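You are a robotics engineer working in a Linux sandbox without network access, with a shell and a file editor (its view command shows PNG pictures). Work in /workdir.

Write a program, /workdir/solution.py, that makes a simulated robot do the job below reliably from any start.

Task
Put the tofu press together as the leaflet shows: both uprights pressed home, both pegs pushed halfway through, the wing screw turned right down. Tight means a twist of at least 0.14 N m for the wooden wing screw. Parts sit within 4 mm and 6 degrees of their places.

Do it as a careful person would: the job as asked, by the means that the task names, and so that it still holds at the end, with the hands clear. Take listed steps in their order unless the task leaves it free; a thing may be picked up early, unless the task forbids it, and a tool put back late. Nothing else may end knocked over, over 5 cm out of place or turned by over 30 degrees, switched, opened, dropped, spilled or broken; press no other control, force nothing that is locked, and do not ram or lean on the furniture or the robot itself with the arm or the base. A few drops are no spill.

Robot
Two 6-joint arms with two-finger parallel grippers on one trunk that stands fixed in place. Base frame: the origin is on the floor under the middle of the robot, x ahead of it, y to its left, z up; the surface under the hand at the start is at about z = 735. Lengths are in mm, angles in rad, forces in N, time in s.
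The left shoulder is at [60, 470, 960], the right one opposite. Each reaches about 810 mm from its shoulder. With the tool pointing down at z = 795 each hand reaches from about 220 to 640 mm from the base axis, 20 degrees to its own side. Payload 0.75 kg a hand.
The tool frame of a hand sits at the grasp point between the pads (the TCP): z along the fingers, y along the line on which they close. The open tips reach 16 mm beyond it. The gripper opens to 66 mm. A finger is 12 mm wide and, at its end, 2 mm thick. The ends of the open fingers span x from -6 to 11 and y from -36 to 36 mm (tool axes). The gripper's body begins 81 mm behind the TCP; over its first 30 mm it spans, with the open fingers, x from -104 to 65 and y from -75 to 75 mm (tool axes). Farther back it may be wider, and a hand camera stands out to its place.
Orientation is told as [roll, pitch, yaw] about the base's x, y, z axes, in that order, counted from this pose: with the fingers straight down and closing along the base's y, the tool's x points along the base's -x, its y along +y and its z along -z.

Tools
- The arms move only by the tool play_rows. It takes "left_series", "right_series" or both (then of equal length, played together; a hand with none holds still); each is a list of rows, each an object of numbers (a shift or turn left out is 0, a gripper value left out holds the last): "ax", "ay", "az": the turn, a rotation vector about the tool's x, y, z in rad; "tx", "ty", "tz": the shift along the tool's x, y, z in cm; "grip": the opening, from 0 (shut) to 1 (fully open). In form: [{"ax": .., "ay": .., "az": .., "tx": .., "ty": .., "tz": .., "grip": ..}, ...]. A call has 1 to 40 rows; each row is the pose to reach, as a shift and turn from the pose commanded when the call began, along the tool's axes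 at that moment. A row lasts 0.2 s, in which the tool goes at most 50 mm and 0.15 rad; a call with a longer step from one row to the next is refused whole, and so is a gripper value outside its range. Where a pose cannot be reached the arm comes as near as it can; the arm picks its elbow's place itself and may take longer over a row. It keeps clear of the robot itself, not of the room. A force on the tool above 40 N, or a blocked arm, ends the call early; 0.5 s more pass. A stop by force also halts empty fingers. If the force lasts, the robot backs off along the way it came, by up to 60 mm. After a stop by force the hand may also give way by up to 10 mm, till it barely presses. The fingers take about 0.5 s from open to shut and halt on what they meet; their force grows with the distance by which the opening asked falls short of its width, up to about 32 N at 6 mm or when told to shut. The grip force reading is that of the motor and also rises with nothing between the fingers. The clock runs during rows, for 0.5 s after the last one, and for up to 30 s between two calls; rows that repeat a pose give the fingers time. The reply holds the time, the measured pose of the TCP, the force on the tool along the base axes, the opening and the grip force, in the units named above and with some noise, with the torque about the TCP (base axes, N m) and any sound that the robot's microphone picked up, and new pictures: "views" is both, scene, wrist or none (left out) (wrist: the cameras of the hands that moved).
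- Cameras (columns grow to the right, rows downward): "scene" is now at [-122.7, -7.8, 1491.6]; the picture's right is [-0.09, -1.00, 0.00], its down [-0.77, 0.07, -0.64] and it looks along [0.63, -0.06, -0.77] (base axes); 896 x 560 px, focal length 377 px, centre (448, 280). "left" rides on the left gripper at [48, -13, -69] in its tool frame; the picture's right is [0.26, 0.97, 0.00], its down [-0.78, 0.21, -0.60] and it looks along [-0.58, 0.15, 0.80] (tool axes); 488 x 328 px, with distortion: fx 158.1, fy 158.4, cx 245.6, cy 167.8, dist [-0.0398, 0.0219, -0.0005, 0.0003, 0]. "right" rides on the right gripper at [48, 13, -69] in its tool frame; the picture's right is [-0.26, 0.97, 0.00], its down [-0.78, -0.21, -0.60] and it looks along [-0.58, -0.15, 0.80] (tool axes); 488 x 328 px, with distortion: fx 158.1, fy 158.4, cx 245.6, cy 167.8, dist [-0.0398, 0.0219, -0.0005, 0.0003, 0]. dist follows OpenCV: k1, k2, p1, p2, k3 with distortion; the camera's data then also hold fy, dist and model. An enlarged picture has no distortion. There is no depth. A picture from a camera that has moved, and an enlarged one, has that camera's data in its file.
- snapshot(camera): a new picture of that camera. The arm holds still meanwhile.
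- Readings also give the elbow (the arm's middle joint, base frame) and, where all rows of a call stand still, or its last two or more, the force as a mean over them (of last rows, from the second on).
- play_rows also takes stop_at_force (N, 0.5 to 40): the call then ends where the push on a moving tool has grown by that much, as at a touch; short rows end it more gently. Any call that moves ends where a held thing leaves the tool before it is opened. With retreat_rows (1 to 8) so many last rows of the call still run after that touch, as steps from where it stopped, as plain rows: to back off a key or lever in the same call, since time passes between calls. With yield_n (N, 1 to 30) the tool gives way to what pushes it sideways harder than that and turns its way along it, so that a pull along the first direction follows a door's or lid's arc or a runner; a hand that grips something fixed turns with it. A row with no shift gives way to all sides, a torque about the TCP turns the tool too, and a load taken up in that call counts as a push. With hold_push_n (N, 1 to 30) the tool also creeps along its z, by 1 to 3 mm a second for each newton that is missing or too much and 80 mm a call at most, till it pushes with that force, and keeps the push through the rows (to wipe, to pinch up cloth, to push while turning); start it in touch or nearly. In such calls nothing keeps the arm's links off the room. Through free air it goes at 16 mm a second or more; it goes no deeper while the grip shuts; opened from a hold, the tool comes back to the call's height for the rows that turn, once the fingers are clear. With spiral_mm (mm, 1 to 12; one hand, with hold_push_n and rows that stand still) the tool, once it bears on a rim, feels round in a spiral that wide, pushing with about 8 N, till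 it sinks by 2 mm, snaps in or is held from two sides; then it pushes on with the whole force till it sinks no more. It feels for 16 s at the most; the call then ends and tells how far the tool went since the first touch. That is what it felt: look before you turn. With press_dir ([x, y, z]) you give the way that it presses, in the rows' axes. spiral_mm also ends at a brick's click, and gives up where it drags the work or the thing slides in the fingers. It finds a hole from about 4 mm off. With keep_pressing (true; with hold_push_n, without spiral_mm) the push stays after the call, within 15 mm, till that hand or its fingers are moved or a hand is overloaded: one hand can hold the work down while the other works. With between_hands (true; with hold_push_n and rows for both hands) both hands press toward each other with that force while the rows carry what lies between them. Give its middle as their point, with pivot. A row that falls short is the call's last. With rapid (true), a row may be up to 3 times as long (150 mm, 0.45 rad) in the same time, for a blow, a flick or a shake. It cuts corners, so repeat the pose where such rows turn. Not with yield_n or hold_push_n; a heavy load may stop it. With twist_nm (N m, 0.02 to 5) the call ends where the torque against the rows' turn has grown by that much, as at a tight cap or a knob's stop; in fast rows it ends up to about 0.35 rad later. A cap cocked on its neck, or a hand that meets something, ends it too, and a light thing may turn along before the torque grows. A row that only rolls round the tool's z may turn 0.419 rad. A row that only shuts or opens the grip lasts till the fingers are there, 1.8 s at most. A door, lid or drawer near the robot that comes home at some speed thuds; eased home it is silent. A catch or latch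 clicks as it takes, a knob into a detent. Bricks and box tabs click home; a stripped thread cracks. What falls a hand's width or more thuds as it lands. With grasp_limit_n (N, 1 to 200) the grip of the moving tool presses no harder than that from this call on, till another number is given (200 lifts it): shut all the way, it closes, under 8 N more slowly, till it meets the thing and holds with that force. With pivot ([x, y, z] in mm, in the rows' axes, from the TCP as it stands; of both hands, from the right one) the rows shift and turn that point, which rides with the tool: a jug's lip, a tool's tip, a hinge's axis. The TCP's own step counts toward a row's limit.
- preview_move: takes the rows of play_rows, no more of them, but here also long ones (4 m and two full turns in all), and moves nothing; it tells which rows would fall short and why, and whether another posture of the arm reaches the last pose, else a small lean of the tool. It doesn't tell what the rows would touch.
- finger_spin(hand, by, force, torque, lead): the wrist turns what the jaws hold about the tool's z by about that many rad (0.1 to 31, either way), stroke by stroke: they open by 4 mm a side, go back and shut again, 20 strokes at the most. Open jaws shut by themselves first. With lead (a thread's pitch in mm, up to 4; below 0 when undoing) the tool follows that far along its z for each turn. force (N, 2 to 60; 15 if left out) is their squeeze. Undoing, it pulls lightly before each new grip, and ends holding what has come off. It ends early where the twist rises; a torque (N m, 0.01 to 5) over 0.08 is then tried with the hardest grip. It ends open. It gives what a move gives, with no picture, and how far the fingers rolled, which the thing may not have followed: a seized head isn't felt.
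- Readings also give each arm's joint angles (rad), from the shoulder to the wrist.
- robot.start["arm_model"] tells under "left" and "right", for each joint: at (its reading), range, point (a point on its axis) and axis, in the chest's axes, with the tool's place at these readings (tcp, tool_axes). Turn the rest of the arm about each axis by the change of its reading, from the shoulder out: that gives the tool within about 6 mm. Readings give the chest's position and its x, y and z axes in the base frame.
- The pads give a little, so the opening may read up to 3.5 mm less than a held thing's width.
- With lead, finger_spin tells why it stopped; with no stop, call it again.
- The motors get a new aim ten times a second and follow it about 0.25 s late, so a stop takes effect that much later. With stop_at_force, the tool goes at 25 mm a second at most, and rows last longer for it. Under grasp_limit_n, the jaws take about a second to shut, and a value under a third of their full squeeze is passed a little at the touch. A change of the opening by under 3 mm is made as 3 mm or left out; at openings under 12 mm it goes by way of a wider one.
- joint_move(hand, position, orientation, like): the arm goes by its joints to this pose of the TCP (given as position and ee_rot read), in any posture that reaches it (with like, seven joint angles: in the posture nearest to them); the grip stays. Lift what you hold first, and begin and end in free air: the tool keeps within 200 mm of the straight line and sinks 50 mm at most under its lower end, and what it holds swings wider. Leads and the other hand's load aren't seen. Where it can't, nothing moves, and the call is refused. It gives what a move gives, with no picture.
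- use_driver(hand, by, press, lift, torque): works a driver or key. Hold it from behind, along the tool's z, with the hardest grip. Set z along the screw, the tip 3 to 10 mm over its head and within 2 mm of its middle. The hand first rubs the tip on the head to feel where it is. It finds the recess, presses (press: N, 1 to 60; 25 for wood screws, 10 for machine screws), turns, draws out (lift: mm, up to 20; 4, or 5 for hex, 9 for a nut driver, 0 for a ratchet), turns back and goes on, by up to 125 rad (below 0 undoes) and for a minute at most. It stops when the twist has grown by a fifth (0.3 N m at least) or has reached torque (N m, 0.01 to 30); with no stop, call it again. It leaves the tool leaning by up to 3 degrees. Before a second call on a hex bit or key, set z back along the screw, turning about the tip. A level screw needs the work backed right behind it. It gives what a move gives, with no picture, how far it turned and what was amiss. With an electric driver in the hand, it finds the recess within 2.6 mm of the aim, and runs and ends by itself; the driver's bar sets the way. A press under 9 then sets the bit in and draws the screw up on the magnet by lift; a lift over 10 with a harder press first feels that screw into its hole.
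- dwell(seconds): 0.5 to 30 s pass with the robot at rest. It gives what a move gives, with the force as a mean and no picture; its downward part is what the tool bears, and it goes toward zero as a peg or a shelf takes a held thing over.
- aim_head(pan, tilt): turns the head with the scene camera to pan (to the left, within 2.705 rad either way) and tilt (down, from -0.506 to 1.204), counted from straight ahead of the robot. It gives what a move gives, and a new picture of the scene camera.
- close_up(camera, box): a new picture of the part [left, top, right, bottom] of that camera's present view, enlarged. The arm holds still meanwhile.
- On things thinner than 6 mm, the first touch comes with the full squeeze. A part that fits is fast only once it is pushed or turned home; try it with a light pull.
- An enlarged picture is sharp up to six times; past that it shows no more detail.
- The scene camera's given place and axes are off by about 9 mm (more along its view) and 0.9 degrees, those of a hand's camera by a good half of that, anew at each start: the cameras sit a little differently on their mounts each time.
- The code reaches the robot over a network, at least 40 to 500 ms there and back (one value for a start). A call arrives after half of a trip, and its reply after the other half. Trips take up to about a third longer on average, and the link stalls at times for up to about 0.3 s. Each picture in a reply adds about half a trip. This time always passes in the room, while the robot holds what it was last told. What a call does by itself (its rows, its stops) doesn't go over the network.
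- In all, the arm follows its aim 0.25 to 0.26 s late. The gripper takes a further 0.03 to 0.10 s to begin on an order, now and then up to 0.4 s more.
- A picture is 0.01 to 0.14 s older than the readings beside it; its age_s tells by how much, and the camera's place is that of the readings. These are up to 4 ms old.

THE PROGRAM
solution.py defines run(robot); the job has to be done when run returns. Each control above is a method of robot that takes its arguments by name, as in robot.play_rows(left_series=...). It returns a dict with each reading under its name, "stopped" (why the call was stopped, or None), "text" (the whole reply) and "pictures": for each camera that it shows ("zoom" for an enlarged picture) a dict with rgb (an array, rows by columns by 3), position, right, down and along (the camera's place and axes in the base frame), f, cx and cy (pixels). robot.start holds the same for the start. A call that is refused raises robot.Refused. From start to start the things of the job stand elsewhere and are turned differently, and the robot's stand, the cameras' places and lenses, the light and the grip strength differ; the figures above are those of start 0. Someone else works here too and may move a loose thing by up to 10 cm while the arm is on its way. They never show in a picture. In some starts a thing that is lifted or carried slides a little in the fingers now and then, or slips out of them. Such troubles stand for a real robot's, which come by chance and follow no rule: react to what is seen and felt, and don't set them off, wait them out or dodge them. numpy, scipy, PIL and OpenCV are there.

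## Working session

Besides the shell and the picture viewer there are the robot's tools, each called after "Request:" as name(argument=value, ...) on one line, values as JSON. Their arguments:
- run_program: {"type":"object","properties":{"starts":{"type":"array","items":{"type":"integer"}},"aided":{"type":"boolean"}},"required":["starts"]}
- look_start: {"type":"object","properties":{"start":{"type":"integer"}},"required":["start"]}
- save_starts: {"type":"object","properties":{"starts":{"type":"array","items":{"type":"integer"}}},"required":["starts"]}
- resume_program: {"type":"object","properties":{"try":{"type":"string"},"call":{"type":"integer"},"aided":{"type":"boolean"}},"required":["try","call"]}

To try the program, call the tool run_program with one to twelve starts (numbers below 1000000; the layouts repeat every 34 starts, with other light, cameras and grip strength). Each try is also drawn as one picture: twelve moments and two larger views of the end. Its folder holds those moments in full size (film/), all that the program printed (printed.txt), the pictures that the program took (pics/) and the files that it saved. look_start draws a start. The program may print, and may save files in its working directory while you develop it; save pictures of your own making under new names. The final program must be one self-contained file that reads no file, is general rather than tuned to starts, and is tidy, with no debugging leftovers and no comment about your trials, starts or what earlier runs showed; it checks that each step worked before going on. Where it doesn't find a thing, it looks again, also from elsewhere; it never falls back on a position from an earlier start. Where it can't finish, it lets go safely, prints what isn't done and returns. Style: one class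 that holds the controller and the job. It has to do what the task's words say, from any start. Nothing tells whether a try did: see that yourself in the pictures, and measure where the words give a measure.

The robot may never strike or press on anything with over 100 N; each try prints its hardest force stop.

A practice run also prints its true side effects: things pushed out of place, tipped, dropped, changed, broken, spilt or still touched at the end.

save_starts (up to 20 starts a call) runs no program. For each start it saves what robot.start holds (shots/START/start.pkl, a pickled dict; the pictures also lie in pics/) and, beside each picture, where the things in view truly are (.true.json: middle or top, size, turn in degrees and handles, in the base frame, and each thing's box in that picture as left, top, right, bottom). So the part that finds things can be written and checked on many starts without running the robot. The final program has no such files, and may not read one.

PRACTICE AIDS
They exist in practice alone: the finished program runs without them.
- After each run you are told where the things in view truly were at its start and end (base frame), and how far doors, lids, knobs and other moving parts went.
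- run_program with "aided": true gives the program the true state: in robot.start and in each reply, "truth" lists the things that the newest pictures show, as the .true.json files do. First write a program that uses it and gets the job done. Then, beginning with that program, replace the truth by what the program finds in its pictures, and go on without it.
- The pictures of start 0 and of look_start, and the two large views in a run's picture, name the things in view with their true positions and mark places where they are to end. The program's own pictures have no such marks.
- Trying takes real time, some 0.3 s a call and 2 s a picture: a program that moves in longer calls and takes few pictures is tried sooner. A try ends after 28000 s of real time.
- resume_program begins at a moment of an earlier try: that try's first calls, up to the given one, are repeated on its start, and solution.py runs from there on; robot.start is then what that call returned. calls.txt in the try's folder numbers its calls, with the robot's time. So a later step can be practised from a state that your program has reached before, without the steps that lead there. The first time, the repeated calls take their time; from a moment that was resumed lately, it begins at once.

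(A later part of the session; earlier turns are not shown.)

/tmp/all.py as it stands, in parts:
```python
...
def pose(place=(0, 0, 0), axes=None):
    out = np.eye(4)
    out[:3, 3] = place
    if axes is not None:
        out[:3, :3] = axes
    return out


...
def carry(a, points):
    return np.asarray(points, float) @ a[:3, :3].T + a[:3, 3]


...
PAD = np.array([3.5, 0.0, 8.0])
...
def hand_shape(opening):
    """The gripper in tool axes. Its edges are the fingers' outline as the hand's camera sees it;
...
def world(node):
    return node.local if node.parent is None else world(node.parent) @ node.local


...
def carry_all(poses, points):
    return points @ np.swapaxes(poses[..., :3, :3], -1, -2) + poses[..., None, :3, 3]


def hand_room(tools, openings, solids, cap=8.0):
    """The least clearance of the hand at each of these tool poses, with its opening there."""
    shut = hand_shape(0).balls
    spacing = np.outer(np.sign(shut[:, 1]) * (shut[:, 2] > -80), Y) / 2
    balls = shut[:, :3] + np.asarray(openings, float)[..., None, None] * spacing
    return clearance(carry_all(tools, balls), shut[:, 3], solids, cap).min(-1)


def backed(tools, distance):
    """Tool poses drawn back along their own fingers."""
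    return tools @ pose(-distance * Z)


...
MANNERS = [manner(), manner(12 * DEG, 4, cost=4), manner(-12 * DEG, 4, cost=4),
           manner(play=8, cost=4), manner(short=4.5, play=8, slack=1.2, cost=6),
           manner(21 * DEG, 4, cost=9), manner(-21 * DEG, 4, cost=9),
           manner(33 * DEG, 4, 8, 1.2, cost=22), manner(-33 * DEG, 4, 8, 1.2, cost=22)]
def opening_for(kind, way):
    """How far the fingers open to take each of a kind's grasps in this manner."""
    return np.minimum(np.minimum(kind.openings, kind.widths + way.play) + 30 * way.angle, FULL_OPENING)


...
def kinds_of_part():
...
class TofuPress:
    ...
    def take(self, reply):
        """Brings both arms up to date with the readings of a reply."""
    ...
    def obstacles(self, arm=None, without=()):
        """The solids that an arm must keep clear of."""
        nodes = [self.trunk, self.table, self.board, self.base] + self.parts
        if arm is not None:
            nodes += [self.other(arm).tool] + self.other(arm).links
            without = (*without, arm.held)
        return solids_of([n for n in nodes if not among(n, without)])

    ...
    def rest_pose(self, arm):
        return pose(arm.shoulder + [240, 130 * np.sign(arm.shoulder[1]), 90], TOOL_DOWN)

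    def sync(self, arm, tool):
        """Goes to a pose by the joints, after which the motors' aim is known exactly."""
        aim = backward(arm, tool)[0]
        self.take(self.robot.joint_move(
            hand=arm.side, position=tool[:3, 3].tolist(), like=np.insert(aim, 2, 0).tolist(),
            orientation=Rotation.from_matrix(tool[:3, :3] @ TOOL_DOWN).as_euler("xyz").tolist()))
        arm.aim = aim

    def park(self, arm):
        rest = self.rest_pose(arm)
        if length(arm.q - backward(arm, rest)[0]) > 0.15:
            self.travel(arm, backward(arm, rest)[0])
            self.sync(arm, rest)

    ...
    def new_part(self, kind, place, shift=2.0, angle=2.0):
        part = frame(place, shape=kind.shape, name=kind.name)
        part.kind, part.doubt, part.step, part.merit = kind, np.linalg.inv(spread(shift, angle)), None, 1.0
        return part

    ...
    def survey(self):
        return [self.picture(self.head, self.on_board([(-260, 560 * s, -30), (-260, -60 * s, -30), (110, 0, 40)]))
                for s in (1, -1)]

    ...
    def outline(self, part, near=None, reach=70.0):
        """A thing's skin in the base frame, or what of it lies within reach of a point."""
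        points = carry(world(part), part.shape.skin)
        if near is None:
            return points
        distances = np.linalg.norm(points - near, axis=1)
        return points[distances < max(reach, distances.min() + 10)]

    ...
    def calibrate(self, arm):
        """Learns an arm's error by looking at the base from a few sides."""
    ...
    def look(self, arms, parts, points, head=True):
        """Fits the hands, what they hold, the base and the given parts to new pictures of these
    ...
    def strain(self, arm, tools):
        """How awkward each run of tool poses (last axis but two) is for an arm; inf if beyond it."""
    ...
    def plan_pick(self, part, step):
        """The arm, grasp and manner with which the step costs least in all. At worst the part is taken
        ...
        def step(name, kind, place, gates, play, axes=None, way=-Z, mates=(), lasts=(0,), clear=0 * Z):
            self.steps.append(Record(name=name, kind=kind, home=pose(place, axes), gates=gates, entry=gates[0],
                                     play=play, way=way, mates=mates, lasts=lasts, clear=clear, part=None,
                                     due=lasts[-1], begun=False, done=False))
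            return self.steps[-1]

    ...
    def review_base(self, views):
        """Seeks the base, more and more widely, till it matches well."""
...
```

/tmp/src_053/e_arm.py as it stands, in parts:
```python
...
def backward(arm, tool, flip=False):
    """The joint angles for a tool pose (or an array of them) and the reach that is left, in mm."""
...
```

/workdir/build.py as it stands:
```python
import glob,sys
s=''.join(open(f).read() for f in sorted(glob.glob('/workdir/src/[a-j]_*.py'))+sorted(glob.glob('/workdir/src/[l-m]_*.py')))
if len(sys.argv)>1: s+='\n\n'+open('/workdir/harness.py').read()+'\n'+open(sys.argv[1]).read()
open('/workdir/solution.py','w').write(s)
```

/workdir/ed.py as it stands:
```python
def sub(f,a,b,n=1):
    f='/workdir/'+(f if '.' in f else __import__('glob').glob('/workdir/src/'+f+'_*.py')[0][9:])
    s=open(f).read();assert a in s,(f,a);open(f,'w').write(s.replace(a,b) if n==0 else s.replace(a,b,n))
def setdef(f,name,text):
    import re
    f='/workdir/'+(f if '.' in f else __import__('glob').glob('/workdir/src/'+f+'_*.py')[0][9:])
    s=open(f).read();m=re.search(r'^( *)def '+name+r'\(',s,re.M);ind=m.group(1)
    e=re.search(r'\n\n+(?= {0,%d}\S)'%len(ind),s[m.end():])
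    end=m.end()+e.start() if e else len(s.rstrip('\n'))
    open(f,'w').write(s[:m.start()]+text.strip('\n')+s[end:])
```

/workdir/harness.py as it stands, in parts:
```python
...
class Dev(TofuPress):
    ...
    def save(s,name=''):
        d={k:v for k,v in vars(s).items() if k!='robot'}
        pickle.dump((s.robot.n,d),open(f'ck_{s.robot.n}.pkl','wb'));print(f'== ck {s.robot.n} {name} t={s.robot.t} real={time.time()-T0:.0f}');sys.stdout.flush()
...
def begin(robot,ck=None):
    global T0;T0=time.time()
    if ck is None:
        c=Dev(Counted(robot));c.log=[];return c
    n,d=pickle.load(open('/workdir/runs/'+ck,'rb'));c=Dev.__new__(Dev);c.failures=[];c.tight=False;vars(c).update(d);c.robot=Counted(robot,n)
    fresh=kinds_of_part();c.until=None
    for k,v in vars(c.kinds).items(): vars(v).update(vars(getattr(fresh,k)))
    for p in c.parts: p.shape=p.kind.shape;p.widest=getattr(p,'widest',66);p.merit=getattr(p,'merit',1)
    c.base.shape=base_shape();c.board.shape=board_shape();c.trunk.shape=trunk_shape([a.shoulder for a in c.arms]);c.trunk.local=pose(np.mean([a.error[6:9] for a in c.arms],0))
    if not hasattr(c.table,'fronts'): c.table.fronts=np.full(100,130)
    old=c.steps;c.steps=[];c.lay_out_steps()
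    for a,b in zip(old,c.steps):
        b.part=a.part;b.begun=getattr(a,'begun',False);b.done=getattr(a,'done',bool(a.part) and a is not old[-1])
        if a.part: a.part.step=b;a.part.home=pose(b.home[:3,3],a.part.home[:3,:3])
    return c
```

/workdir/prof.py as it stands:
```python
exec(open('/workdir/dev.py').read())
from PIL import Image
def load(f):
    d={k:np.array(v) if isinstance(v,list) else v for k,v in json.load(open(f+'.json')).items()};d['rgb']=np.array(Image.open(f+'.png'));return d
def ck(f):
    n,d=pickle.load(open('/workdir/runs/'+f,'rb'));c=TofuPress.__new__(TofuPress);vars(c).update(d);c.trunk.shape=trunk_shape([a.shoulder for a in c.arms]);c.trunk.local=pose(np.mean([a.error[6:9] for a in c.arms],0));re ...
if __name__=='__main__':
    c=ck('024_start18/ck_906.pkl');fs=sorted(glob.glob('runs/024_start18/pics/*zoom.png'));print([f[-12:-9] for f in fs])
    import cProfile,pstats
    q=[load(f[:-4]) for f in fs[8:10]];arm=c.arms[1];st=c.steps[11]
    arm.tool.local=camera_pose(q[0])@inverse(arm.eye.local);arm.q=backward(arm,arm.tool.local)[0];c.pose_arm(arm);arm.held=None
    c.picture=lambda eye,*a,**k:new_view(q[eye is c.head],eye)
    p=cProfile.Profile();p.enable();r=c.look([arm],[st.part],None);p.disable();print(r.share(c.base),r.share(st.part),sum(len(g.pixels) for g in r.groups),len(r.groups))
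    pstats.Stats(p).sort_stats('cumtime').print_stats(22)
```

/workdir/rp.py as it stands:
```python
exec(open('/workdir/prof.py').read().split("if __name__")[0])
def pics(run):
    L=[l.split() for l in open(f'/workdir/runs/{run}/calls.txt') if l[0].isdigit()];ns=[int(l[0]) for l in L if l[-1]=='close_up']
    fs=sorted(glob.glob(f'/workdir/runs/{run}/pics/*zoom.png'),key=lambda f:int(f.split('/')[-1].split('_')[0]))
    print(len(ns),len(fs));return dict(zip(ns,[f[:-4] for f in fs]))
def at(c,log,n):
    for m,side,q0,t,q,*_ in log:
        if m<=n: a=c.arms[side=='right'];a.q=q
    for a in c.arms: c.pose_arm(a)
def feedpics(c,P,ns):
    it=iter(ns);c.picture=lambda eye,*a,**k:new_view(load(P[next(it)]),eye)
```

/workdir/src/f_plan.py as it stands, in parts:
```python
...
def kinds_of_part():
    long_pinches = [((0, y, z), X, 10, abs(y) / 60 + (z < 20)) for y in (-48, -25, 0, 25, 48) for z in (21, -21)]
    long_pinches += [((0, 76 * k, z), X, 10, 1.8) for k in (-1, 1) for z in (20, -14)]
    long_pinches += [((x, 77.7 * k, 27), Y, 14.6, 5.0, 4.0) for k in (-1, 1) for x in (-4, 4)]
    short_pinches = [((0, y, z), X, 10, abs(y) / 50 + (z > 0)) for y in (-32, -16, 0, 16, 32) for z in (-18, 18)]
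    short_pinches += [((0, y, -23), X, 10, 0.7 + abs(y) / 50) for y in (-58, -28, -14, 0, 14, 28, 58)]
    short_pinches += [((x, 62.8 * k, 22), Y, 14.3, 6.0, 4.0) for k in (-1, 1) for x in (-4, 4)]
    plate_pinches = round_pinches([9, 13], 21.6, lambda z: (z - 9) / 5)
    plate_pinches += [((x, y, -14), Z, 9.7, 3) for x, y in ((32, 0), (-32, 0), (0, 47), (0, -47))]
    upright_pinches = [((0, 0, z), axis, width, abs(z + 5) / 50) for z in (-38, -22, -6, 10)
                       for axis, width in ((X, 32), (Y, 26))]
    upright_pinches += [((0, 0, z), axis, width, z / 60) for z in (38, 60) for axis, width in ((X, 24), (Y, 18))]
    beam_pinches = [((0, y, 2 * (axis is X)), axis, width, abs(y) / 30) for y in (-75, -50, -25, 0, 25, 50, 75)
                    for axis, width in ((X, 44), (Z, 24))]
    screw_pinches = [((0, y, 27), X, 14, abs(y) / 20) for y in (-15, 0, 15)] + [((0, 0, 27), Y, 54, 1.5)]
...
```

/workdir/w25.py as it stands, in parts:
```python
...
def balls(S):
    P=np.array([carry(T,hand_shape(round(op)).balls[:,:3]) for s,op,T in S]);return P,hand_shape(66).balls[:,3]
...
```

```bash
cd /workdir; cat > w53.py <<'E'
exec(open('/workdir/rp.py').read())
c=ck('055_start297/ck_143.pkl');p=c.new_part(c.kinds.long,pickle.load(open('/tmp/p297.pkl','rb')));c.parts.append(p)
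k=p.kind;arm=c.arms[0];pads=carry_all(k.grasps,PAD[None])[:,0];print(arm.error)
for way in MANNERS[4:5]:
  for i in np.nonzero(k.widths==14.6)[0]:
    at=world(p)@k.grasps[i]@way.lean;tools=np.stack([at,backed(at,18),backed(at,40),pose(30*Z)@at])[None]
    st=c.strain(arm,tools)[0];t=tools.copy();t[...,:3,3]-=arm.error[6:9];q,left=backward(arm,t)
    o=opening_for(k,way)[i];sol=c.obstacles(without=[p,c.trunk]);r=hand_room(tools,o,sol).min();r2=hand_room(tools,o,c.obstacles(without=[p,c.trunk,c.table])).min()
    z=carry(at,hand_shape(round(o)).balls[:,:3])[:,2]-hand_shape(round(o)).balls[:,3]
    if r2>-3 and z.min()>733: print(way.cost,pads[i].round(),'z',at[:3,2].round(2),'x',at[:3,0].round(1),'strain',round(st,1),'left',left.round(),'room',round(r,1),'no table',round(r2,1),'low',round(z.min()-735,1))
E
time OMP_NUM_THREADS=1 python3 w53.py; cat src/e_arm.py | sed -n 1,73p
```

```text
[ -0.    -0.01   0.01   0.03  -0.08   0.01 -10.13   1.9   -0.82  -0.02  -0.01  -0.02  -0.     0.    -0.  ]
6 [ -4. -78.  27.] z [ 0.34 -0.21 -0.92] x [-0.8  0.4 -0.4] strain 1.4 left [[65. 72. 80. 65.]] room -55.5 no table 8.0 low 11.3
6 [ -4. -78.  27.] z [ 0.19 -0.14 -0.97] x [-0.9  0.4 -0.2] strain 2.9 left [[30. 34. 38. 30.]] room -80.2 no table 8.0 low 11.8
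6 [ -4. -78.  27.] z [ 0.03 -0.07 -1.  ] x [-0.9  0.4 -0.1] strain inf left [[-6. -6. -6. -7.]] room -103.1 no table 8.0 low 12.4
6 [ -4. -78.  27.] z [-0.13  0.   -0.99] x [-0.9  0.4  0.1] strain inf left [[-43. -45. -49. -44.]] room -113.7 no table 8.0 low 12.2
6 [ -4. -78.  27.] z [-0.28  0.07 -0.96] x [-0.9  0.4  0.3] strain inf left [[-79. -84. -91. -79.]] room -116.5 no table 8.0 low 11.6
6 [ -4. -78.  27.] z [-0.43  0.14 -0.89] x [-0.8  0.4  0.4] strain inf left [[-113. -121. -131. -113.]] room -116.8 no table 8.0 low 11.0
6 [ -4. -78.  27.] z [-0.56  0.21 -0.8 ] x [-0.7  0.4  0.6] strain inf left [[-145. -155. -168. -144.]] room -120.9 no table 8.0 low 10.6
6 [ -4. -78.  27.] z [-0.68  0.27 -0.68] x [-0.6  0.3  0.7] strain inf left [[-173. -185. -200. -171.]] room -123.0 no table 8.0 low -0.2
6 [ -4. -78.  27.] z [-0.77  0.32 -0.55] x [ 0.5 -0.3 -0.8] strain inf left [[-194. -208. -225. -191.]] room -121.9 no table 8.0 low 9.9
6 [ -4. -78.  27.] z [-0.68  0.27 -0.68] x [ 0.6 -0.3 -0.7] strain inf left [[-168. -180. -196. -166.]] room -124.3 no table 8.0 low 10.4
6 [ -4. -78.  27.] z [-0.56  0.21 -0.8 ] x [ 0.7 -0.4 -0.6] strain inf left [[-139. -149. -162. -138.]] room -122.4 no table 8.0 low 10.7
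6 [ -4. -78.  27.] z [-0.43  0.14 -0.89] x [ 0.8 -0.4 -0.4] strain inf left [[-107. -115. -125. -107.]] room -104.5 no table 8.0 low 11.1
6 [ -4. -78.  27.] z [-0.28  0.07 -0.96] x [ 0.9 -0.4 -0.3] strain inf left [[-72. -77. -85. -73.]] room -82.5 no table 8.0 low 11.6
6 [ -4. -78.  27.] z [-0.13  0.   -0.99] x [ 0.9 -0.4 -0.1] strain inf left [[-36. -39. -42. -37.]] room -71.7 no table 8.0 low 12.2
6 [ -4. -78.  27.] z [ 0.03 -0.07 -1.  ] x [ 0.9 -0.4  0.1] strain inf left [[ 1.  1.  1. -0.]] room -50.6 no table 8.0 low 12.4
6 [ -4. -78.  27.] z [ 0.19 -0.14 -0.97] x [ 0.9 -0.4  0.2] strain inf left [[37. 41. 45. 36.]] room -33.5 no table 8.0 low 11.8
6 [-4. 78. 27.] z [ 0.34 -0.21 -0.92] x [-0.8  0.4 -0.4] strain inf left [[24. 31. 38. 25.]] room 3.2 no table 8.0 low 3.2
6 [-4. 78. 27.] z [ 0.19 -0.14 -0.97] x [-0.9  0.4 -0.2] strain inf left [[-8. -5. -1. -9.]] room 3.7 no table 8.0 low 3.7
6 [-4. 78. 27.] z [ 0.03 -0.07 -1.  ] x [-0.9  0.4 -0.1] strain inf left [[-43. -42. -42. -43.]] room 4.4 no table 8.0 low 4.3
6 [-4. 78. 27.] z [-0.13  0.   -0.99] x [-0.9  0.4  0.1] strain inf left [[-77. -80. -83. -78.]] room 4.1 no table 8.0 low 4.1
6 [-4. 78. 27.] z [-0.28  0.07 -0.96] x [-0.9  0.4  0.3] strain inf left [[-111. -117. -123. -111.]] room 0.5 no table 8.0 low 3.5
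6 [-4. 78. 27.] z [-0.43  0.14 -0.89] x [-0.8  0.4  0.4] strain inf left [[-144. -152. -161. -144.]] room -7.7 no table 8.0 low 2.9
6 [-4. 78. 27.] z [-0.56  0.21 -0.8 ] x [-0.7  0.4  0.6] strain inf left [[-174. -184. -197. -173.]] room -25.9 no table 8.0 low 2.5
6 [-4. 78. 27.] z [-0.77  0.32 -0.55] x [ 0.5 -0.3 -0.8] strain inf left [[-222. -235. -252. -219.]] room -42.6 no table 8.0 low 1.8
6 [-4. 78. 27.] z [-0.68  0.27 -0.68] x [ 0.6 -0.3 -0.7] strain inf left [[-197. -209. -224. -195.]] room -25.1 no table 8.0 low 2.3
6 [-4. 78. 27.] z [-0.56  0.21 -0.8 ] x [ 0.7 -0.4 -0.6] strain inf left [[-169. -179. -191. -168.]] room -14.2 no table 8.0 low 2.6
6 [-4. 78. 27.] z [-0.43  0.14 -0.89] x [ 0.8 -0.4 -0.4] strain inf left [[-138. -146. -155. -138.]] room -4.9 no table 8.0 low 3.0
6 [-4. 78. 27.] z [-0.28  0.07 -0.96] x [ 0.9 -0.4 -0.3] strain inf left [[-105. -110. -117. -105.]] room 3.5 no table 8.0 low 3.5
6 [-4. 78. 27.] z [-0.13  0.   -0.99] x [ 0.9 -0.4 -0.1] strain inf left [[-71. -73. -77. -71.]] room 4.1 no table 8.0 low 4.1
6 [-4. 78. 27.] z [ 0.03 -0.07 -1.  ] x [ 0.9 -0.4  0.1] strain inf left [[-36. -35. -36. -36.]] room 4.3 no table 8.0 low 4.3
6 [-4. 78. 27.] z [ 0.19 -0.14 -0.97] x [ 0.9 -0.4  0.2] strain inf left [[-2.  2.  5. -2.]] room 3.7 no table 8.0 low 3.7

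# ---------------------------------------------------------------- arm geometry

TOOL_DOWN = np.diag([-1.0, 1.0, -1.0])
QUARTER_TURN = pose(axes=turn(np.pi / 2 * Z))


def read_pose(reply, side):
    axes = Rotation.from_euler("xyz", reply[side + "_ee_rot"]).as_matrix() @ TOOL_DOWN
    return pose(reply[side + "_position"], axes)


def about(axis, angle):
    """Turns about a main axis by an array of angles."""
    c, s = np.cos(angle), np.sin(angle)
    out = np.zeros(np.shape(angle) + (3, 3))
    i, j = (axis + 1) % 3, (axis + 2) % 3
    out[..., axis, axis] = 1
    out[..., i, i], out[..., j, j], out[..., j, i], out[..., i, j] = c, c, s, -s
    return out


def arm_geometry(model, chest):
    """Link lengths, limits and joint senses of one arm from the robot's own description."""
    used = [0, 1, 3, 4, 5, 6]
    points, at = np.array(model["point"], float)[used], np.array(model["at"])[used]
    sense = float(np.sign(model["axis"][0][2]))
    upper = (about(2, sense * at[0]) @ about(1, at[1])).T @ (points[2] - points[1])
    return Record(shoulder=points[1] + np.round(chest), sense=sense, upper=upper * [1, 0, 1],
                  fore=length(points[4] - points[2]), hand=length(model["tcp"] - points[4]),
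                  limits=np.array(model["range"], float)[used])


def forward(arm, q):
    """The tool pose and each joint's axis and point; q may be an array of postures."""
    q = np.asarray(q, float)
    axes, place = np.broadcast_to(np.eye(3), q.shape[:-1] + (3, 3)), arm.shoulder + 0 * q[..., :3]
    links = (0 * Z, arm.upper, arm.fore * Z, 0 * Z, 0 * Z, arm.hand * Z)
    spins, points = [], []
    for j, axis in enumerate((2, 1, 1, 2, 1, 2)):
        sense = arm.sense if axis == 2 else 1.0
        spins.append(sense * axes[..., axis])
        points.append(place)
        axes = axes @ about(axis, sense * q[..., j])
        place = place + axes @ links[j]
    tool = np.zeros(q.shape[:-1] + (4, 4))
    tool[..., :3, :3], tool[..., :3, 3], tool[..., 3, 3] = axes, place, 1
    return tool, np.stack(spins, -2), np.stack(points, -2)


def jacobian(arm, q):
    tool, spins, points = forward(arm, q)
    return np.c_[np.cross(spins, tool[:3, 3] - points), spins].T


def backward(arm, tool, flip=False):
    """The joint angles for a tool pose (or an array of them) and the reach that is left, in mm."""
    axes = tool[..., :3, :3]
    wrist = tool[..., :3, 3] - arm.hand * axes[..., 2] - arm.shoulder
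    upper, lean = length(arm.upper), np.arctan2(arm.upper[0], arm.upper[2])
    far = np.linalg.norm(wrist, axis=-1)
    bend = np.arccos(np.clip((far ** 2 - upper ** 2 - arm.fore ** 2) / (2 * upper * arm.fore), -1, 1))
    waist = np.arctan2(wrist[..., 1], wrist[..., 0])
    lift = (np.arctan2(np.hypot(wrist[..., 0], wrist[..., 1]), wrist[..., 2]) - lean
            - np.arctan2(arm.fore * np.sin(bend), upper + arm.fore * np.cos(bend)))
    m = np.swapaxes(about(2, waist) @ about(1, lift + bend + lean), -1, -2) @ axes
    sign = -1.0 if flip else 1.0
    roll = np.arctan2(sign * m[..., 1, 2], sign * m[..., 0, 2])
    spin = np.arctan2(sign * m[..., 2, 1], -sign * m[..., 2, 0])
    pitch = sign * np.arccos(np.clip(m[..., 2, 2], -1, 1))
    q = np.stack([arm.sense * waist, lift, bend + lean, arm.sense * roll, pitch, arm.sense * spin], -1)
    return q, upper + arm.fore - far

real	0m0.798s
user	0m0.634s
sys	0m0.058s
```

```bash
cd /workdir; python3 - <<'E'
from ed import *
sub('f','''    long_pinches += [((x, 77.7 * k, 27), Y, 14.6, 5.0, 4.0) for k in (-1, 1) for x in (-4, 4)]''',
'''    long_pinches += [((x, 77.7 * k, 27), Y, 14.6, 1 + abs(x), 4.0) for k in (-1, 1) for x in (-7.5, -4, 4, 7.5)]''')
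sub('f','''    short_pinches += [((x, 62.8 * k, 22), Y, 14.3, 6.0, 4.0) for k in (-1, 1) for x in (-4, 4)]''',
'''    short_pinches += [((x, 62.8 * k, 22), Y, 14.3, 2 + abs(x), 4.0) for k in (-1, 1) for x in (-7.5, -4, 4, 7.5)]''')
E
cat > w53.py <<'E'
exec(open('/workdir/rp.py').read())
c=ck('055_start297/ck_143.pkl');fresh=kinds_of_part()
for k,v in vars(c.kinds).items(): vars(v).update(vars(getattr(fresh,k)))
p=c.new_part(c.kinds.long,pickle.load(open('/tmp/p297.pkl','rb')));c.parts.append(p);c.failures=[]
k=p.kind;arm=c.arms[0];pads=carry_all(k.grasps,PAD[None])[:,0];print(arm.limits.T)
for way in MANNERS[0:1]+MANNERS[4:5]:
  for i in np.nonzero(k.widths==14.6)[0]:
    at=world(p)@k.grasps[i]@way.lean;tools=np.stack([at,backed(at,18),backed(at,40),pose(30*Z)@at])[None]
    st=c.strain(arm,tools)[0];t=tools.copy();t[...,:3,3]-=arm.error[6:9];q,left=backward(arm,t)
    o=opening_for(k,way)[i];sol=c.obstacles(without=[p,c.trunk]);r=hand_room(tools,o,sol).min();r2=hand_room(tools,o,c.obstacles(without=[p,c.trunk,c.table])).min()
    z=carry(at,hand_shape(round(o)).balls[:,:3])[:,2]-hand_shape(round(o)).balls[:,3]
    if r2>-3 and z.min()>733 and left.min()>10 and at[0,0]<0: print(way.cost,pads[i].round(),'z',at[:3,2].round(2),'strain',round(st,1),'left',left.min().round(),'room',round(r,1),'low',round(z.min()-735,1),q[0,0])
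o=c.plan_pick(p,c.steps[1]);print(o.cost,o.way.cost,pads[o.index],(world(p)@k.grasps[o.index])[:3,2],o.direct)
E
time OMP_NUM_THREADS=1 python3 w53.py
```

```text
[[-3.05 -1.82  0.03 -3.05 -1.83 -3.05]
 [ 3.05  1.22  3.11  3.05  2.2   3.05]]
0.0 [ -8. -78.  27.] z [ 0.61 -0.32 -0.73] strain 3.5 left 121.0 room -6.4 low 10.7 [ 0.29  0.84  1.48  1.1   0.15 -1.16]
0.0 [ -8. -78.  27.] z [ 0.48 -0.27 -0.84] strain 1.5 left 95.0 room -32.1 low 10.6 [ 0.29  0.87  1.33  0.31  0.39 -0.38]
0.0 [ -8. -78.  27.] z [ 0.34 -0.21 -0.92] strain 1.5 left 63.0 room -57.5 low 10.6 [ 0.3   0.94  1.12  0.15  0.69 -0.22]
0.0 [ -8. -78.  27.] z [ 0.19 -0.14 -0.97] strain 3.2 left 28.0 room -81.5 low 10.9 [ 0.31  1.07  0.82  0.09  1.03 -0.15]
0.0 [ -4. -78.  27.] z [ 0.34 -0.21 -0.92] strain 1.5 left 64.0 room -57.0 low 7.2 [ 0.3   0.95  1.12  0.16  0.68 -0.22]
0.0 [ -4. -78.  27.] z [ 0.19 -0.14 -0.97] strain 3.3 left 29.0 room -81.1 low 7.5 [ 0.31  1.07  0.82  0.09  1.03 -0.15]
0.0 [-8. 78. 27.] z [ 0.61 -0.32 -0.73] strain 1.9 left 76.0 room 2.6 low 2.6 [-0.01  0.98  1.21  0.94  0.41 -1.19]
0.0 [-8. 78. 27.] z [ 0.48 -0.27 -0.84] strain 2.2 left 51.0 room 2.5 low 2.5 [ 0.01  1.03  1.03  0.47  0.61 -0.72]
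0.0 [-8. 78. 27.] z [ 0.34 -0.21 -0.92] strain inf left 22.0 room 2.5 low 2.5 [ 0.03  1.14  0.74  0.25  0.92 -0.5 ]
0.0 [-4. 78. 27.] z [ 0.34 -0.21 -0.92] strain inf left 23.0 room -0.9 low -0.9 [ 0.03  1.14  0.75  0.25  0.91 -0.51]
6 [ -8. -78.  27.] z [ 0.61 -0.32 -0.73] strain 3.5 left 125.0 room -3.7 low 14.0 [ 0.29  0.83  1.5   1.12  0.15 -1.18]
6 [ -8. -78.  27.] z [ 0.48 -0.27 -0.84] strain 1.4 left 97.0 room -30.0 low 14.3 [ 0.29  0.86  1.34  0.32  0.39 -0.38]
6 [ -8. -78.  27.] z [ 0.34 -0.21 -0.92] strain 1.4 left 65.0 room -55.9 low 14.8 [ 0.3   0.93  1.13  0.15  0.69 -0.22]
6 [ -8. -78.  27.] z [ 0.19 -0.14 -0.97] strain 2.8 left 29.0 room -80.7 low 15.3 [ 0.31  1.06  0.83  0.09  1.04 -0.15]
6 [ -4. -78.  27.] z [ 0.34 -0.21 -0.92] strain 1.4 left 65.0 room -55.5 low 11.3 [ 0.3   0.93  1.13  0.16  0.68 -0.22]
6 [ -4. -78.  27.] z [ 0.19 -0.14 -0.97] strain 2.9 left 30.0 room -80.2 low 11.8 [ 0.31  1.06  0.83  0.09  1.03 -0.15]
6 [-8. 78. 27.] z [ 0.61 -0.32 -0.73] strain 1.8 left 79.0 room 5.9 low 5.9 [-0.01  0.97  1.23  0.95  0.41 -1.2 ]
6 [-8. 78. 27.] z [ 0.48 -0.27 -0.84] strain 2.0 left 54.0 room 6.2 low 6.2 [ 0.01  1.01  1.05  0.47  0.61 -0.73]
6 [-8. 78. 27.] z [ 0.34 -0.21 -0.92] strain inf left 24.0 room 6.7 low 6.7 [ 0.03  1.12  0.76  0.25  0.91 -0.51]
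6 [-4. 78. 27.] z [ 0.34 -0.21 -0.92] strain inf left 24.0 room 3.2 low 3.2 [ 0.03  1.13  0.77  0.25  0.91 -0.51]
14.07055884153517 0.0 [-7.5 77.7 27. ] [ 0.61 -0.32 -0.73] False
real	0m2.777s
user	0m2.499s
sys	0m0.273s
```

```bash
cd /workdir; cat > x11.py <<'E'
def run(robot):
    c=begin(robot,'055_start297/ck_143.pkl');c.until='near long side';c.ntr=6
    c.troubled=True
    c.run()
E
python3 build.py x11.py; sed -i 's/b.part=a.part;b.begun/b.part=a.part;b.due=getattr(a,"due",b.due);b.begun/' harness.py; python3 build.py x11.py
```

```text
(no output)
```

Request:
resume_program(try="055_start297", call=143)

```text
start 297: the program ran to its end; ended at 380 s after 64 calls; force stops 0; side effects: none; picture: runs/056_start297/film.png
truly, at the start (base frame, mm): long mould side middle [575.0, 370.0, 780.0], turned -90.0 degrees; short mould side middle [460.0, 370.0, 777.0], turned -90.0 degrees; locking peg middle [335.0, -130.0, 761.0], turned -90.0 degrees; long mould side middle [520.0, 370.0, 780.0], turned -90.0 degrees; short mould side middle [405.0, 370.0, 777.0], turned -90.0 degrees; locking peg middle [335.0, -185.0, 761.0], turned -90.0 degrees; pressing plate middle [455.0, -175.0, 766.0], turned -90.0 degrees; pressure block middle [371.0, -237.0, 775.0], turned 86.0 degrees; press beam middle [568.0, -235.0, 759.0], turned -90.0 degrees; press upright middle [307.0, 534.0, 757.0], turned 90.0 degrees; press upright middle [242.0, 337.0, 751.0], turned 179.0 degrees; wooden wing screw middle [501.0, -287.0, 762.0], turned 61.0 degrees; tofu press board middle [440.0, 70.0, 753.0], turned -90.0 degrees; tofu press base middle [490.0, 70.0, 759.0], turned -90.0 degrees; tea cloth middle [713.0, 505.0, 754.0], its own corners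 [[748.0, 560.0, 736.0], [735.0, 441.0, 736.0], [699.0, 519.0, 776.0], [701.0, 617.0, 736.0]], 24% lying open; tofu press leaflet middle [734.0, 70.0, 868.0], turned -90.0 degrees
truly, at the end (base frame, mm): long mould side middle [440.0, 69.0, 798.0], turned -90.0 degrees; short mould side middle [460.0, 370.0, 777.0], turned -90.0 degrees; locking peg middle [335.0, -130.0, 761.0], turned -90.0 degrees; long mould side middle [540.0, 71.0, 798.0], turned -90.0 degrees; short mould side middle [405.0, 370.0, 777.0], turned -90.0 degrees; locking peg middle [335.0, -185.0, 761.0], turned -90.0 degrees; pressing plate middle [455.0, -175.0, 766.0], turned -90.0 degrees; pressure block middle [371.0, -237.0, 775.0], turned 86.0 degrees; press beam middle [568.0, -235.0, 759.0], turned -90.0 degrees; press upright middle [307.0, 534.0, 757.0], turned 90.0 degrees; press upright middle [242.0, 337.0, 751.0], turned 179.0 degrees; wooden wing screw middle [501.0, -287.0, 762.0], turned 62.0 degrees; tofu press base middle [490.0, 70.0, 759.0], turned -90.0 degrees; tofu press board middle [440.0, 70.0, 753.0], turned -90.0 degrees; tofu press leaflet middle [734.0, 70.0, 868.0], turned -90.0 degrees; five-dot tile middle [289.0, 760.0, 740.0], turned 0.0 degrees
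## near long side
  best_match 145 base 0.83
  find 146 long side [642.9 352.3 746.9] [ 0.9 -0.4 -0.1] 0.84
  plan long side left cost 14.1 way 0.0 direct False w14.6 pad [-7.5 77.7 27. ] tilt 43 (0.2s)
  look 150 all 0.91 base 1.00 0.9/0.2 | tool 7.3/0.4 | long side 1.8/0.2 0.90
  look 154 all 0.91 base 1.00 0.0/0.0 | tool 0.6/0.0 | long side 0.1/0.0 0.90
  settle 158 x4 True tol 1.0 miss 1.1
  grasp 159 left w14.6 gap 13.5 F33.1 tilt 43
  look 162 all 0.89 base 0.99 0.0/0.0 | tool 0.3/0.1 | long side 2.3/0.5 0.91
  meet cost 8.4 w10.0 pad [ 0.  0. 21.] at [373.1 -69.7 857.8] (0.2s)
near long side: the left arm has no free way
== ck 162 trouble t=297.9 real=89
  best_match 165 long side 0.92
  best_match 167 base 0.83
  meet cost 8.4 w10.0 pad [ 0.  0. 21.] at [373.1 -69.7 857.8] (0.3s)
  look 174 all 0.75 base 0.60 0.5/0.1 | tool 1.6/0.3 | tool 4.1/0.6 | long side 2.0/0.8 0.88
  look 179 all 0.72 base 0.57 0.1/0.0 | tool 0.3/0.0 | tool 0.4/0.1 | long side 0.1/0.1 0.87
  settle 182 x3 True tol 1.0 miss 1.4
  grasp 183 right w10.0 gap 9.0 F33.0 tilt 69
== ck 187 fetched t=355.5 real=216
  look 190 all 0.79 base 0.81 0.2/0.1 | tool 1.1/0.2 | long side 1.5/0.7 0.89
  settle 192 x2 False tol 0.5 miss 1.6
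  look 194 all 0.79 base 0.80 0.0/0.0 | tool 0.5/0.1 | long side 0.3/0.3 0.89
  settle 199 x5 True tol 0.5 miss 0.6
  feed 201 8.9/0.4 4.9/0.7 0.3/0.9 F [-8.4 -7.2  5.1]
  look 203 all 0.78 base 0.88 0.5/0.1 | tool 0.7/0.1 | long side 0.3/0.3 0.84
 held near long side: out -0.1 lag 0.5 aside 1.0 askew 0.7
  look 207 all 0.79 base 0.82 0.2/0.0 | tool 1.8/0.4 | long side 0.6/0.5 0.85
 DONE near long side: out 0.0 lag 0.3 aside 0.8 askew 0.2
== ck 207  t=380.3 real=266
 END far long side: out 0.0 lag 0.0 aside 0.0 askew 0.0
 END near long side: out 0.0 lag 0.3 aside 0.8 askew 0.2
base [491.   72.3 771. ] 0.5 t=380.3 calls 207 real=266
```

```bash
cd /workdir; cat > x12.py <<'E'
class D2(Dev):
    def stroke(s,arm,step,angle):
        r=super().stroke(arm,step,angle);print('    due',round(step.due,1))
        if step.due<13: raise SystemExit
        return r
def run(robot):
    c=begin(robot,'053_start294/ck.pkl');c.__class__=D2;c.ntr=5
    c.take(robot.start)
    for a in c.arms: a.aim=a.q;c.sync(a,c.rest_pose(a))
    c.review_base(c.survey())
    c.look([],[st.part for st in c.steps[:-1]],c.outline(c.base))
    c.calibrate(c.arms[0]);c.park(c.arms[0]);c.calibrate(c.arms[1]);c.park(c.arms[1]);c.save()
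    c.troubled=True
    c.run()
E
python3 build.py x12.py
```

```text
(no output)
```

Request:
resume_program(try="053_start294", call=704)

```text
start 294: the program ran to its end; ended at 1751 s after 258 calls; force stops 0; side effects: none; picture: runs/057_start294/film.png
truly, at the start (base frame, mm): long mould side middle [625.0, 220.0, 780.0], turned -90.0 degrees; short mould side middle [510.0, 220.0, 777.0], turned -90.0 degrees; locking peg middle [385.0, -280.0, 761.0], turned -90.0 degrees; long mould side middle [570.0, 220.0, 780.0], turned -90.0 degrees; short mould side middle [455.0, 220.0, 777.0], turned -90.0 degrees; locking peg middle [385.0, -335.0, 761.0], turned -90.0 degrees; pressing plate middle [505.0, -325.0, 766.0], turned -90.0 degrees; pressure block middle [510.0, -499.0, 775.0], turned 170.0 degrees; press beam middle [618.0, -385.0, 759.0], turned -90.0 degrees; press upright middle [371.0, 344.0, 760.0], turned 157.0 degrees; press upright middle [305.0, 253.0, 755.0], turned 180.0 degrees; wooden wing screw middle [433.0, -498.0, 762.0], turned -128.0 degrees; tofu press board middle [490.0, -80.0, 753.0], turned -90.0 degrees; tofu press base middle [540.0, -80.0, 759.0], turned -90.0 degrees
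truly, at the end (base frame, mm): long mould side middle [490.0, -81.0, 798.0], turned -90.0 degrees; short mould side middle [541.0, -145.0, 801.0], turned -179.0 degrees; locking peg middle [540.0, 28.0, 876.0], turned 90.0 degrees; long mould side middle [590.0, -79.0, 798.0], turned -90.0 degrees; short mould side middle [540.0, -15.0, 801.0], turned 0.0 degrees; locking peg middle [540.0, -189.0, 876.0], turned -89.0 degrees; pressing plate middle [540.0, -78.0, 790.0], turned -90.0 degrees; pressure block middle [540.0, -78.0, 809.0], turned 103.0 degrees; press beam middle [540.0, -81.0, 859.0], turned 90.0 degrees; press upright middle [540.0, 28.0, 824.0], turned 90.0 degrees; press upright middle [540.0, -188.0, 824.0], turned -90.0 degrees; wooden wing screw middle [541.0, -81.0, 873.0], turned 15.0 degrees; tofu press base middle [540.0, -80.0, 759.0], turned -90.0 degrees; tofu press board middle [490.0, -80.0, 753.0], turned -90.0 degrees; six-dot tile middle [308.0, 610.0, 740.0], turned -1.0 degrees; seven-dot tile middle [278.0, 610.0, 740.0], turned 0.0 degrees
 held wing screw: out 18.1 lag 18.1 aside 0.6 askew 0.4
  look 901 all 0.85 base 1.00 0.1/0.0 | tool 0.2/0.1 | wing screw 1.3/0.6 0.41 | beam 0.1/0.1 0.95
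wing screw: the wing screw is not clearly seen in its place
== ck 901 trouble t=1642.3 real=602
  best_match 906 base 0.85
  best_match 907 wing screw 0.98
  best_match 908 wing screw 0.59
  forget wing screw
  look 911 all 0.78 base 0.69 0.3/0.2 | tool 0.2/0.4
  best_match 914 wing screw 0.54
  forget wing screw
  look 919 all 0.78 base 0.65 0.5/0.1 | tool 1.0/0.1
  best_match 922 wing screw 0.61
  forget wing screw
  plan wing screw right cost 1.7 way 0.0 direct True w14.0 pad [ 0.  0. 27.] tilt 80 (0.3s)
  look 928 all 0.96 base 1.00 0.2/0.1 | tool 0.2/0.0 | wing screw 0.4/0.3 0.98
  look 931 all 0.95 base 1.00 0.0/0.0 | tool 0.2/0.1 | wing screw 0.1/0.1 0.97
  settle 935 x4 True tol 1.0 miss 0.5
  grasp 936 right w14.0 gap 12.9 F24.8 tilt 79
  look 940 all 0.96 base 0.99 0.0/0.0 | tool 0.1/0.0 | wing screw 0.4/0.2 0.95
== ck 940 fetched t=1722.6 real=722
  look 943 all 0.95 base 1.00 0.0/0.0 | tool 0.0/0.0 | beam 0.1/0.1 0.96 | wing screw 0.1/0.1 0.92
  look 947 all 0.95 base 1.00 0.0/0.0 | tool 0.2/0.0 | beam 0.1/0.0 0.97 | wing screw 0.1/0.0 0.91
  feed 952 38.0/0.7 33.9/0.7 30.0/1.1 24.9/0.8 F [-0.7 -1.   4.1]
  look 954 all 0.96 base 1.00 0.0/0.0 | tool 0.2/0.0 | beam 0.0/0.0 0.98 | wing screw 0.1/0.2 0.93
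  feed 956 24.7/0.9 20.9/0.2 18.4/1.0 F [0.6 1.2 3.6]
  look 958 all 0.95 base 1.00 0.2/0.0 | tool 0.3/0.0 | beam 0.0/0.1 0.98 | wing screw 0.2/0.2 0.94
 held wing screw: out 18.2 lag 18.3 aside 0.5 askew 0.3
  look 962 all 0.85 base 1.00 0.0/0.0 | tool 0.2/0.1 | wing screw 1.3/0.6 0.43 | beam 0.2/0.2 0.95
wing screw: the wing screw is not clearly seen in its place
== ck 962 trouble t=1750.4 real=771
CAP
 END far long side: out 0.0 lag 0.0 aside 0.0 askew 0.0
 END near long side: out 0.0 lag 0.1 aside 0.4 askew 0.4
 END left short side: out -0.2 lag 0.2 aside 0.1 askew 0.6
 END right short side: out -0.0 lag 0.1 aside 0.3 askew 0.4
 END plate: out -0.0 lag 0.0 aside 0.0 askew 0.0
 END block: out 0.0 lag 0.0 aside 1.6 askew 0.1
 END left upright: out 0.1 lag 0.1 aside 0.2 askew 0.1
 END right upright: out -0.0 lag 0.0 aside 0.1 askew 0.3
 END beam: out 0.2 lag 0.4 aside 0.7 askew 0.6
 END left peg: out 0.2 lag 0.2 aside 0.5 askew 0.1
 END right peg: out 0.6 lag 0.6 aside 0.9 askew 0.5
 END wing screw: out 18.4 lag 18.5 aside 1.8 askew 0.7
base [550.5 -72.1 771. ] 0.4 t=1750.4 calls 962 real=771
```

```bash
cd /workdir; cut -c1-170 runs/057_start294/printed.txt | head -90; for r in 028_start105 028_start117 029_start112 030_start109 030_start132 032_start190 036_start209 039_start204 039_start207 043_start247 043_start255; do echo $r; sed -n '/## wing screw/,/held wing/p' runs/$r/printed.txt | grep -E "feed|held|grasp" | tail -4 | cut -c1-140; done
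```

```text
  best_match 708 base 0.74
  best_match 708 base 0.74
  best_match 708 base 0.74
  best_match 708 base 0.74
  best_match 708 base 0.74
  look 709 all 0.91 base 0.97 0.4/0.1 | long side 0.0/0.0 0.23 | long side 0.4/0.4 0.97 | short side 0.3/0.5 0.90 | short side 0.1/0.6 0.86 | plate 0.0/0.0 0.96 | block 1
  look 714 all 0.80 base 0.76 0.1/0.0 | tool 11.6/1.5
  look 716 all 0.81 base 0.81 0.1/0.0 | tool 1.7/0.2
  look 718 all 0.76 base 0.71 0.1/0.0 | tool 2.1/0.5
  look 725 all 0.79 base 0.86 0.0/0.0 | tool 14.8/2.2
  look 727 all 0.78 base 0.83 0.0/0.0 | tool 0.1/0.2
  look 729 all 0.84 base 0.80 0.1/0.0 | tool 0.7/0.2
== ck 731  t=1346.1 real=101
## wing screw
  best_match 733 base 0.82
  best_match 734 wing screw 0.88
  best_match 735 wing screw 0.89
  forget wing screw
  plan wing screw right cost 2.0 way 0.0 direct True w14.0 pad [ 0.  0. 27.] tilt 51 (0.2s)
  look 739 all 0.92 base 0.98 0.5/0.0 | tool 1.5/0.3 | wing screw 0.7/11.4 0.86
  settle 741 x2 False tol 2.0 miss 2.7
  look 743 all 0.93 base 0.89 0.0/0.0 | tool 1.1/0.2 | wing screw 0.3/0.4 0.86
  settle 746 x3 True tol 1.0 miss 0.8
  grasp 747 right w14.0 gap 12.9 F24.8 tilt 51
  look 751 all 0.92 base 0.98 0.3/0.0 | tool 0.8/0.1 | wing screw 1.5/1.2 0.92
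== ck 751 fetched t=1380.7 real=160
  look 755 all 0.95 base 0.98 0.0/0.0 | tool 0.4/0.3 | beam 0.2/0.1 0.98 | wing screw 0.0/0.2 0.99
  settle 757 x2 False tol 0.8 miss 2.0
  look 759 all 0.93 base 0.99 0.1/0.0 | tool 0.6/0.1 | beam 0.1/0.0 0.93 | wing screw 0.0/0.1 0.99
  settle 763 x4 True tol 0.8 miss 1.4
  feed 766 36.5/1.0 31.0/0.5 29.7/1.2 26.1/1.2 F [1.2 1.  2.7]
  look 768 all 0.92 base 0.99 0.1/0.0 | tool 0.2/0.0 | beam 0.1/0.1 0.98 | wing screw 0.2/0.1 0.99
  feed 770 26.1/1.2 20.2/0.8 17.8/1.4 F [-0.2  0.8  6. ]
  look 772 all 0.92 base 0.98 0.2/0.0 | tool 0.3/0.1 | beam 0.2/0.1 0.98 | wing screw 0.1/0.0 0.98
 held wing screw: out 18.0 lag 18.0 aside 1.4 askew 0.2
  look 776 all 0.91 base 0.96 0.1/0.0 | tool 0.3/0.1 | wing screw 2.1/1.2 0.61 | beam 0.1/0.1 0.98
wing screw: the wing screw is not clearly seen in its place
== ck 776 trouble t=1425.4 real=238
  best_match 781 base 0.81
  best_match 782 wing screw 0.94
  best_match 783 wing screw 0.62
  forget wing screw
  plan wing screw right cost 1.7 way 0.0 direct True w14.0 pad [ 0.  0. 27.] tilt 80 (0.2s)
  look 786 all 0.97 base 1.00 0.2/0.0 | tool 1.1/0.1 | wing screw 0.1/0.5 0.95
  look 789 all 0.97 base 1.00 0.0/0.0 | tool 0.2/0.1 | wing screw 0.0/0.3 0.97
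  grasp 792 right w14.0 gap 12.9 F25.2 tilt 80
  look 796 all 0.95 base 1.00 0.1/0.0 | tool 0.6/0.1 | wing screw 0.4/0.3 0.93
== ck 796 fetched t=1469.7 real=303
  look 799 all 0.95 base 1.00 0.1/0.0 | tool 0.5/0.1 | beam 0.1/0.1 0.96 | wing screw 0.2/0.2 0.94
  settle 801 x2 False tol 0.8 miss 2.3
  look 803 all 0.96 base 1.00 0.0/0.0 | tool 0.1/0.1 | beam 0.1/0.0 0.98 | wing screw 0.1/0.2 0.97
  feed 806 36.8/0.3 31.4/1.0 26.4/1.3 F [-5.6 -5.8  3.9]
  look 808 all 0.96 base 1.00 0.2/0.0 | tool 0.5/0.1 | beam 0.2/0.1 0.98 | wing screw 0.2/0.4 0.95
  feed 810 25.8/1.1 21.5/0.9 18.3/0.9 F [-0.8 -1.   3.4]
  look 812 all 0.96 base 1.00 0.0/0.0 | tool 0.3/0.1 | beam 0.1/0.1 0.99 | wing screw 0.2/0.3 0.97
 held wing screw: out 18.7 lag 18.7 aside 0.9 askew 0.5
  look 816 all 0.86 base 1.00 0.0/0.0 | tool 0.3/0.1 | wing screw 1.7/0.6 0.47 | beam 0.0/0.0 0.96
wing screw: the wing screw is not clearly seen in its place
== ck 816 trouble t=1495.4 real=352
  best_match 821 base 0.84
  best_match 822 wing screw 0.94
  best_match 823 wing screw 0.58
  forget wing screw
  plan wing screw right cost 1.7 way 0.0 direct True w14.0 pad [ 0.  0. 27.] tilt 80 (0.2s)
  look 826 all 0.95 base 1.00 0.1/0.0 | tool 0.2/0.1 | wing screw 0.1/0.3 0.97
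  look 830 all 0.96 base 1.00 0.0/0.0 | tool 0.3/0.1 | wing screw 0.0/0.1 0.96
  settle 833 x3 True tol 1.0 miss 0.7
  grasp 834 right w14.0 gap 12.9 F25.0 tilt 80
  look 838 all 0.95 base 1.00 0.2/0.0 | tool 0.3/0.0 | wing screw 0.7/0.5 0.94
== ck 838 fetched t=1543.0 real=431
  look 841 all 0.96 base 1.00 0.0/0.0 | tool 0.2/0.1 | beam 0.2/0.2 0.97 | wing screw 0.1/0.2 0.94
  look 844 all 0.95 base 1.00 0.1/0.0 | tool 0.6/0.1 | beam 0.0/0.0 0.98 | wing screw 0.1/0.2 0.92
  feed 848 37.4/0.5 33.7/1.0 29.2/0.9 25.0/0.5 F [-0.5 -0.4  3.4]
  look 850 all 0.96 base 1.00 0.1/0.1 | tool 0.3/0.1 | beam 0.1/0.1 0.98 | wing screw 0.1/0.1 0.94
  feed 852 24.6/0.7 21.2/0.4 17.3/0.6 F [-1.1 -2.3  3.9]
  look 854 all 0.95 base 1.00 0.1/0.0 | tool 0.1/0.0 | beam 0.1/0.1 0.99 | wing screw 0.1/0.2 0.93
 held wing screw: out 17.3 lag 17.3 aside 0.6 askew 0.1
  look 858 all 0.87 base 1.00 0.0/0.0 | tool 0.3/0.1 | wing screw 2.0/1.4 0.51 | beam 0.0/0.0 0.95
wing screw: the wing screw is not clearly seen in its place
== ck 858 trouble t=1567.2 real=480
  best_match 863 base 0.84
  best_match 864 wing screw 0.97
  best_match 865 wing screw 0.59
  forget wing screw
  plan wing screw right cost 1.7 way 0.0 direct True w14.0 pad [ 0.  0. 27.] tilt 80 (0.2s)
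  look 868 all 0.95 base 1.00 0.1/0.0 | tool 0.2/0.0 | wing screw 0.2/0.3 0.97
  look 872 all 0.96 base 1.00 0.0/0.0 | tool 0.2/0.0 | wing screw 0.1/0.1 0.97
  settle 875 x3 True tol 1.0 miss 0.7
  grasp 876 right w14.0 gap 12.9 F24.6 tilt 80
  look 880 all 0.96 base 1.00 0.0/0.0 | tool 0.2/0.0 | wing screw 0.3/0.5 0.94
028_start105
  grasp 622 right w28.0 gap 26.5 F32.8 tilt 14
  feed 640 38.0/0.9 34.3/0.6 30.7/0.2 27.5/0.4 F [-5.2 -7.7  5. ]
  feed 647 27.6/0.3 20.5/1.0 20.4/0.5 20.4/0.1 20.5/0.1 20.5/0.1 F [-6.3 -8.1  6.4]
 held wing screw: out 20.4 lag 20.4 aside 0.3 askew 0.3
028_start117
  grasp 580 right w28.0 gap 26.5 F33.4 tilt 24
  feed 598 36.8/0.2 34.1/0.1 31.2/0.3 27.1/0.1 F [-1.9 -4.1  4.2]
  feed 603 26.8/0.3 21.1/0.6 19.8/0.8 19.8/1.1 F [-1.8 -3.8  6.3]
 held wing screw: out 19.6 lag 19.6 aside 0.3 askew 0.6
029_start112
  grasp 615 right w28.0 gap 26.4 F32.9 tilt 11
  feed 630 37.1/0.6 32.8/0.5 29.4/1.0 29.1/1.4 F [-1.2 -1.7  7.1]
  feed 637 28.9/2.0 20.9/1.0 20.8/1.0 20.8/1.2 20.8/1.2 20.7/1.2 F [-4.1 -4.2  7.6]
 held wing screw: out 20.7 lag 20.8 aside 1.8 askew 0.9
030_start109
  grasp 628 right w28.0 gap 26.5 F30.7 tilt 4
  feed 642 35.7/0.5 31.6/0.7 26.9/1.0 F [-7.3 -8.5  6.4]
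  feed 646 26.9/0.7 19.9/0.5 19.9/0.5 F [-6.7 -7.9  7.8]
 held wing screw: out 20.1 lag 20.1 aside 0.1 askew 0.1
030_start132
  grasp 613 right w28.0 gap 26.6 F25.8 tilt 14
  feed 630 36.1/0.4 32.6/1.9 32.3/0.9 28.8/2.2 28.8/1.6 F [ 1.6 -2.5  5.7]
  feed 635 28.5/1.6 22.0/1.3 19.3/0.9 19.4/1.0 F [-5.5 -9.3  7.9]
 held wing screw: out 20.0 lag 20.8 aside 3.0 askew 5.3
032_start190
  grasp 748 right w28.0 gap 26.4 F30.2 tilt 12
  feed 763 37.8/0.4 32.1/0.7 27.5/0.2 F [-7.  -7.5  5.7]
  feed 767 27.6/0.1 19.8/0.5 19.6/0.8 F [-6.5 -8.8  6.6]
 held wing screw: out 19.5 lag 19.6 aside 0.3 askew 0.6
036_start209
  grasp 557 right w28.0 gap 26.4 F32.8 tilt 14
  feed 572 37.2/0.8 32.9/0.5 27.5/0.8 F [-4.2 -8.6  4.6]
  feed 576 27.6/0.8 20.0/0.6 19.9/0.3 F [-5.9 -9.9  8.2]
 held wing screw: out 19.5 lag 19.6 aside 0.5 askew 0.6
039_start204
  grasp 640 right w28.0 gap 26.0 F27.9 tilt 9
  feed 655 37.1/0.1 31.8/0.2 27.9/0.0 F [-6.5 -8.8  4.7]
  feed 659 27.8/0.2 20.1/0.6 19.9/0.4 F [-6.4 -9.3  5.8]
 held wing screw: out 17.3 lag 18.3 aside 5.2 askew 6.5
039_start207
  grasp 701 right w28.0 gap 26.5 F32.5 tilt 9
  feed 716 38.0/0.7 31.7/0.5 26.6/1.0 F [-5.6 -6.5  5.2]
  feed 720 26.8/1.2 19.8/0.3 19.6/1.4 F [-10.2 -10.7   8. ]
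 held wing screw: out 19.6 lag 19.7 aside 0.7 askew 0.4
043_start247
  grasp 631 right w28.0 gap 26.6 F26.8 tilt 13
  feed 645 35.5/0.7 29.3/1.5 22.5/1.2 F [-4.  -7.4  4.6]
  feed 649 22.5/0.4 20.8/0.4 20.7/0.4 F [-4.5 -6.6  9.1]
 held wing screw: out 20.6 lag 20.6 aside 0.1 askew 0.6
043_start255
  grasp 596 right w28.0 gap 26.6 F25.3 tilt 14
  feed 614 36.9/0.2 30.6/0.8 26.0/0.3 F [-3.7 -5.5  3.9]
  feed 618 25.6/0.2 20.4/0.3 20.3/0.2 F [-1.  -4.3  6.7]
 held wing screw: out 20.1 lag 20.2 aside 0.4 askew 0.4
```

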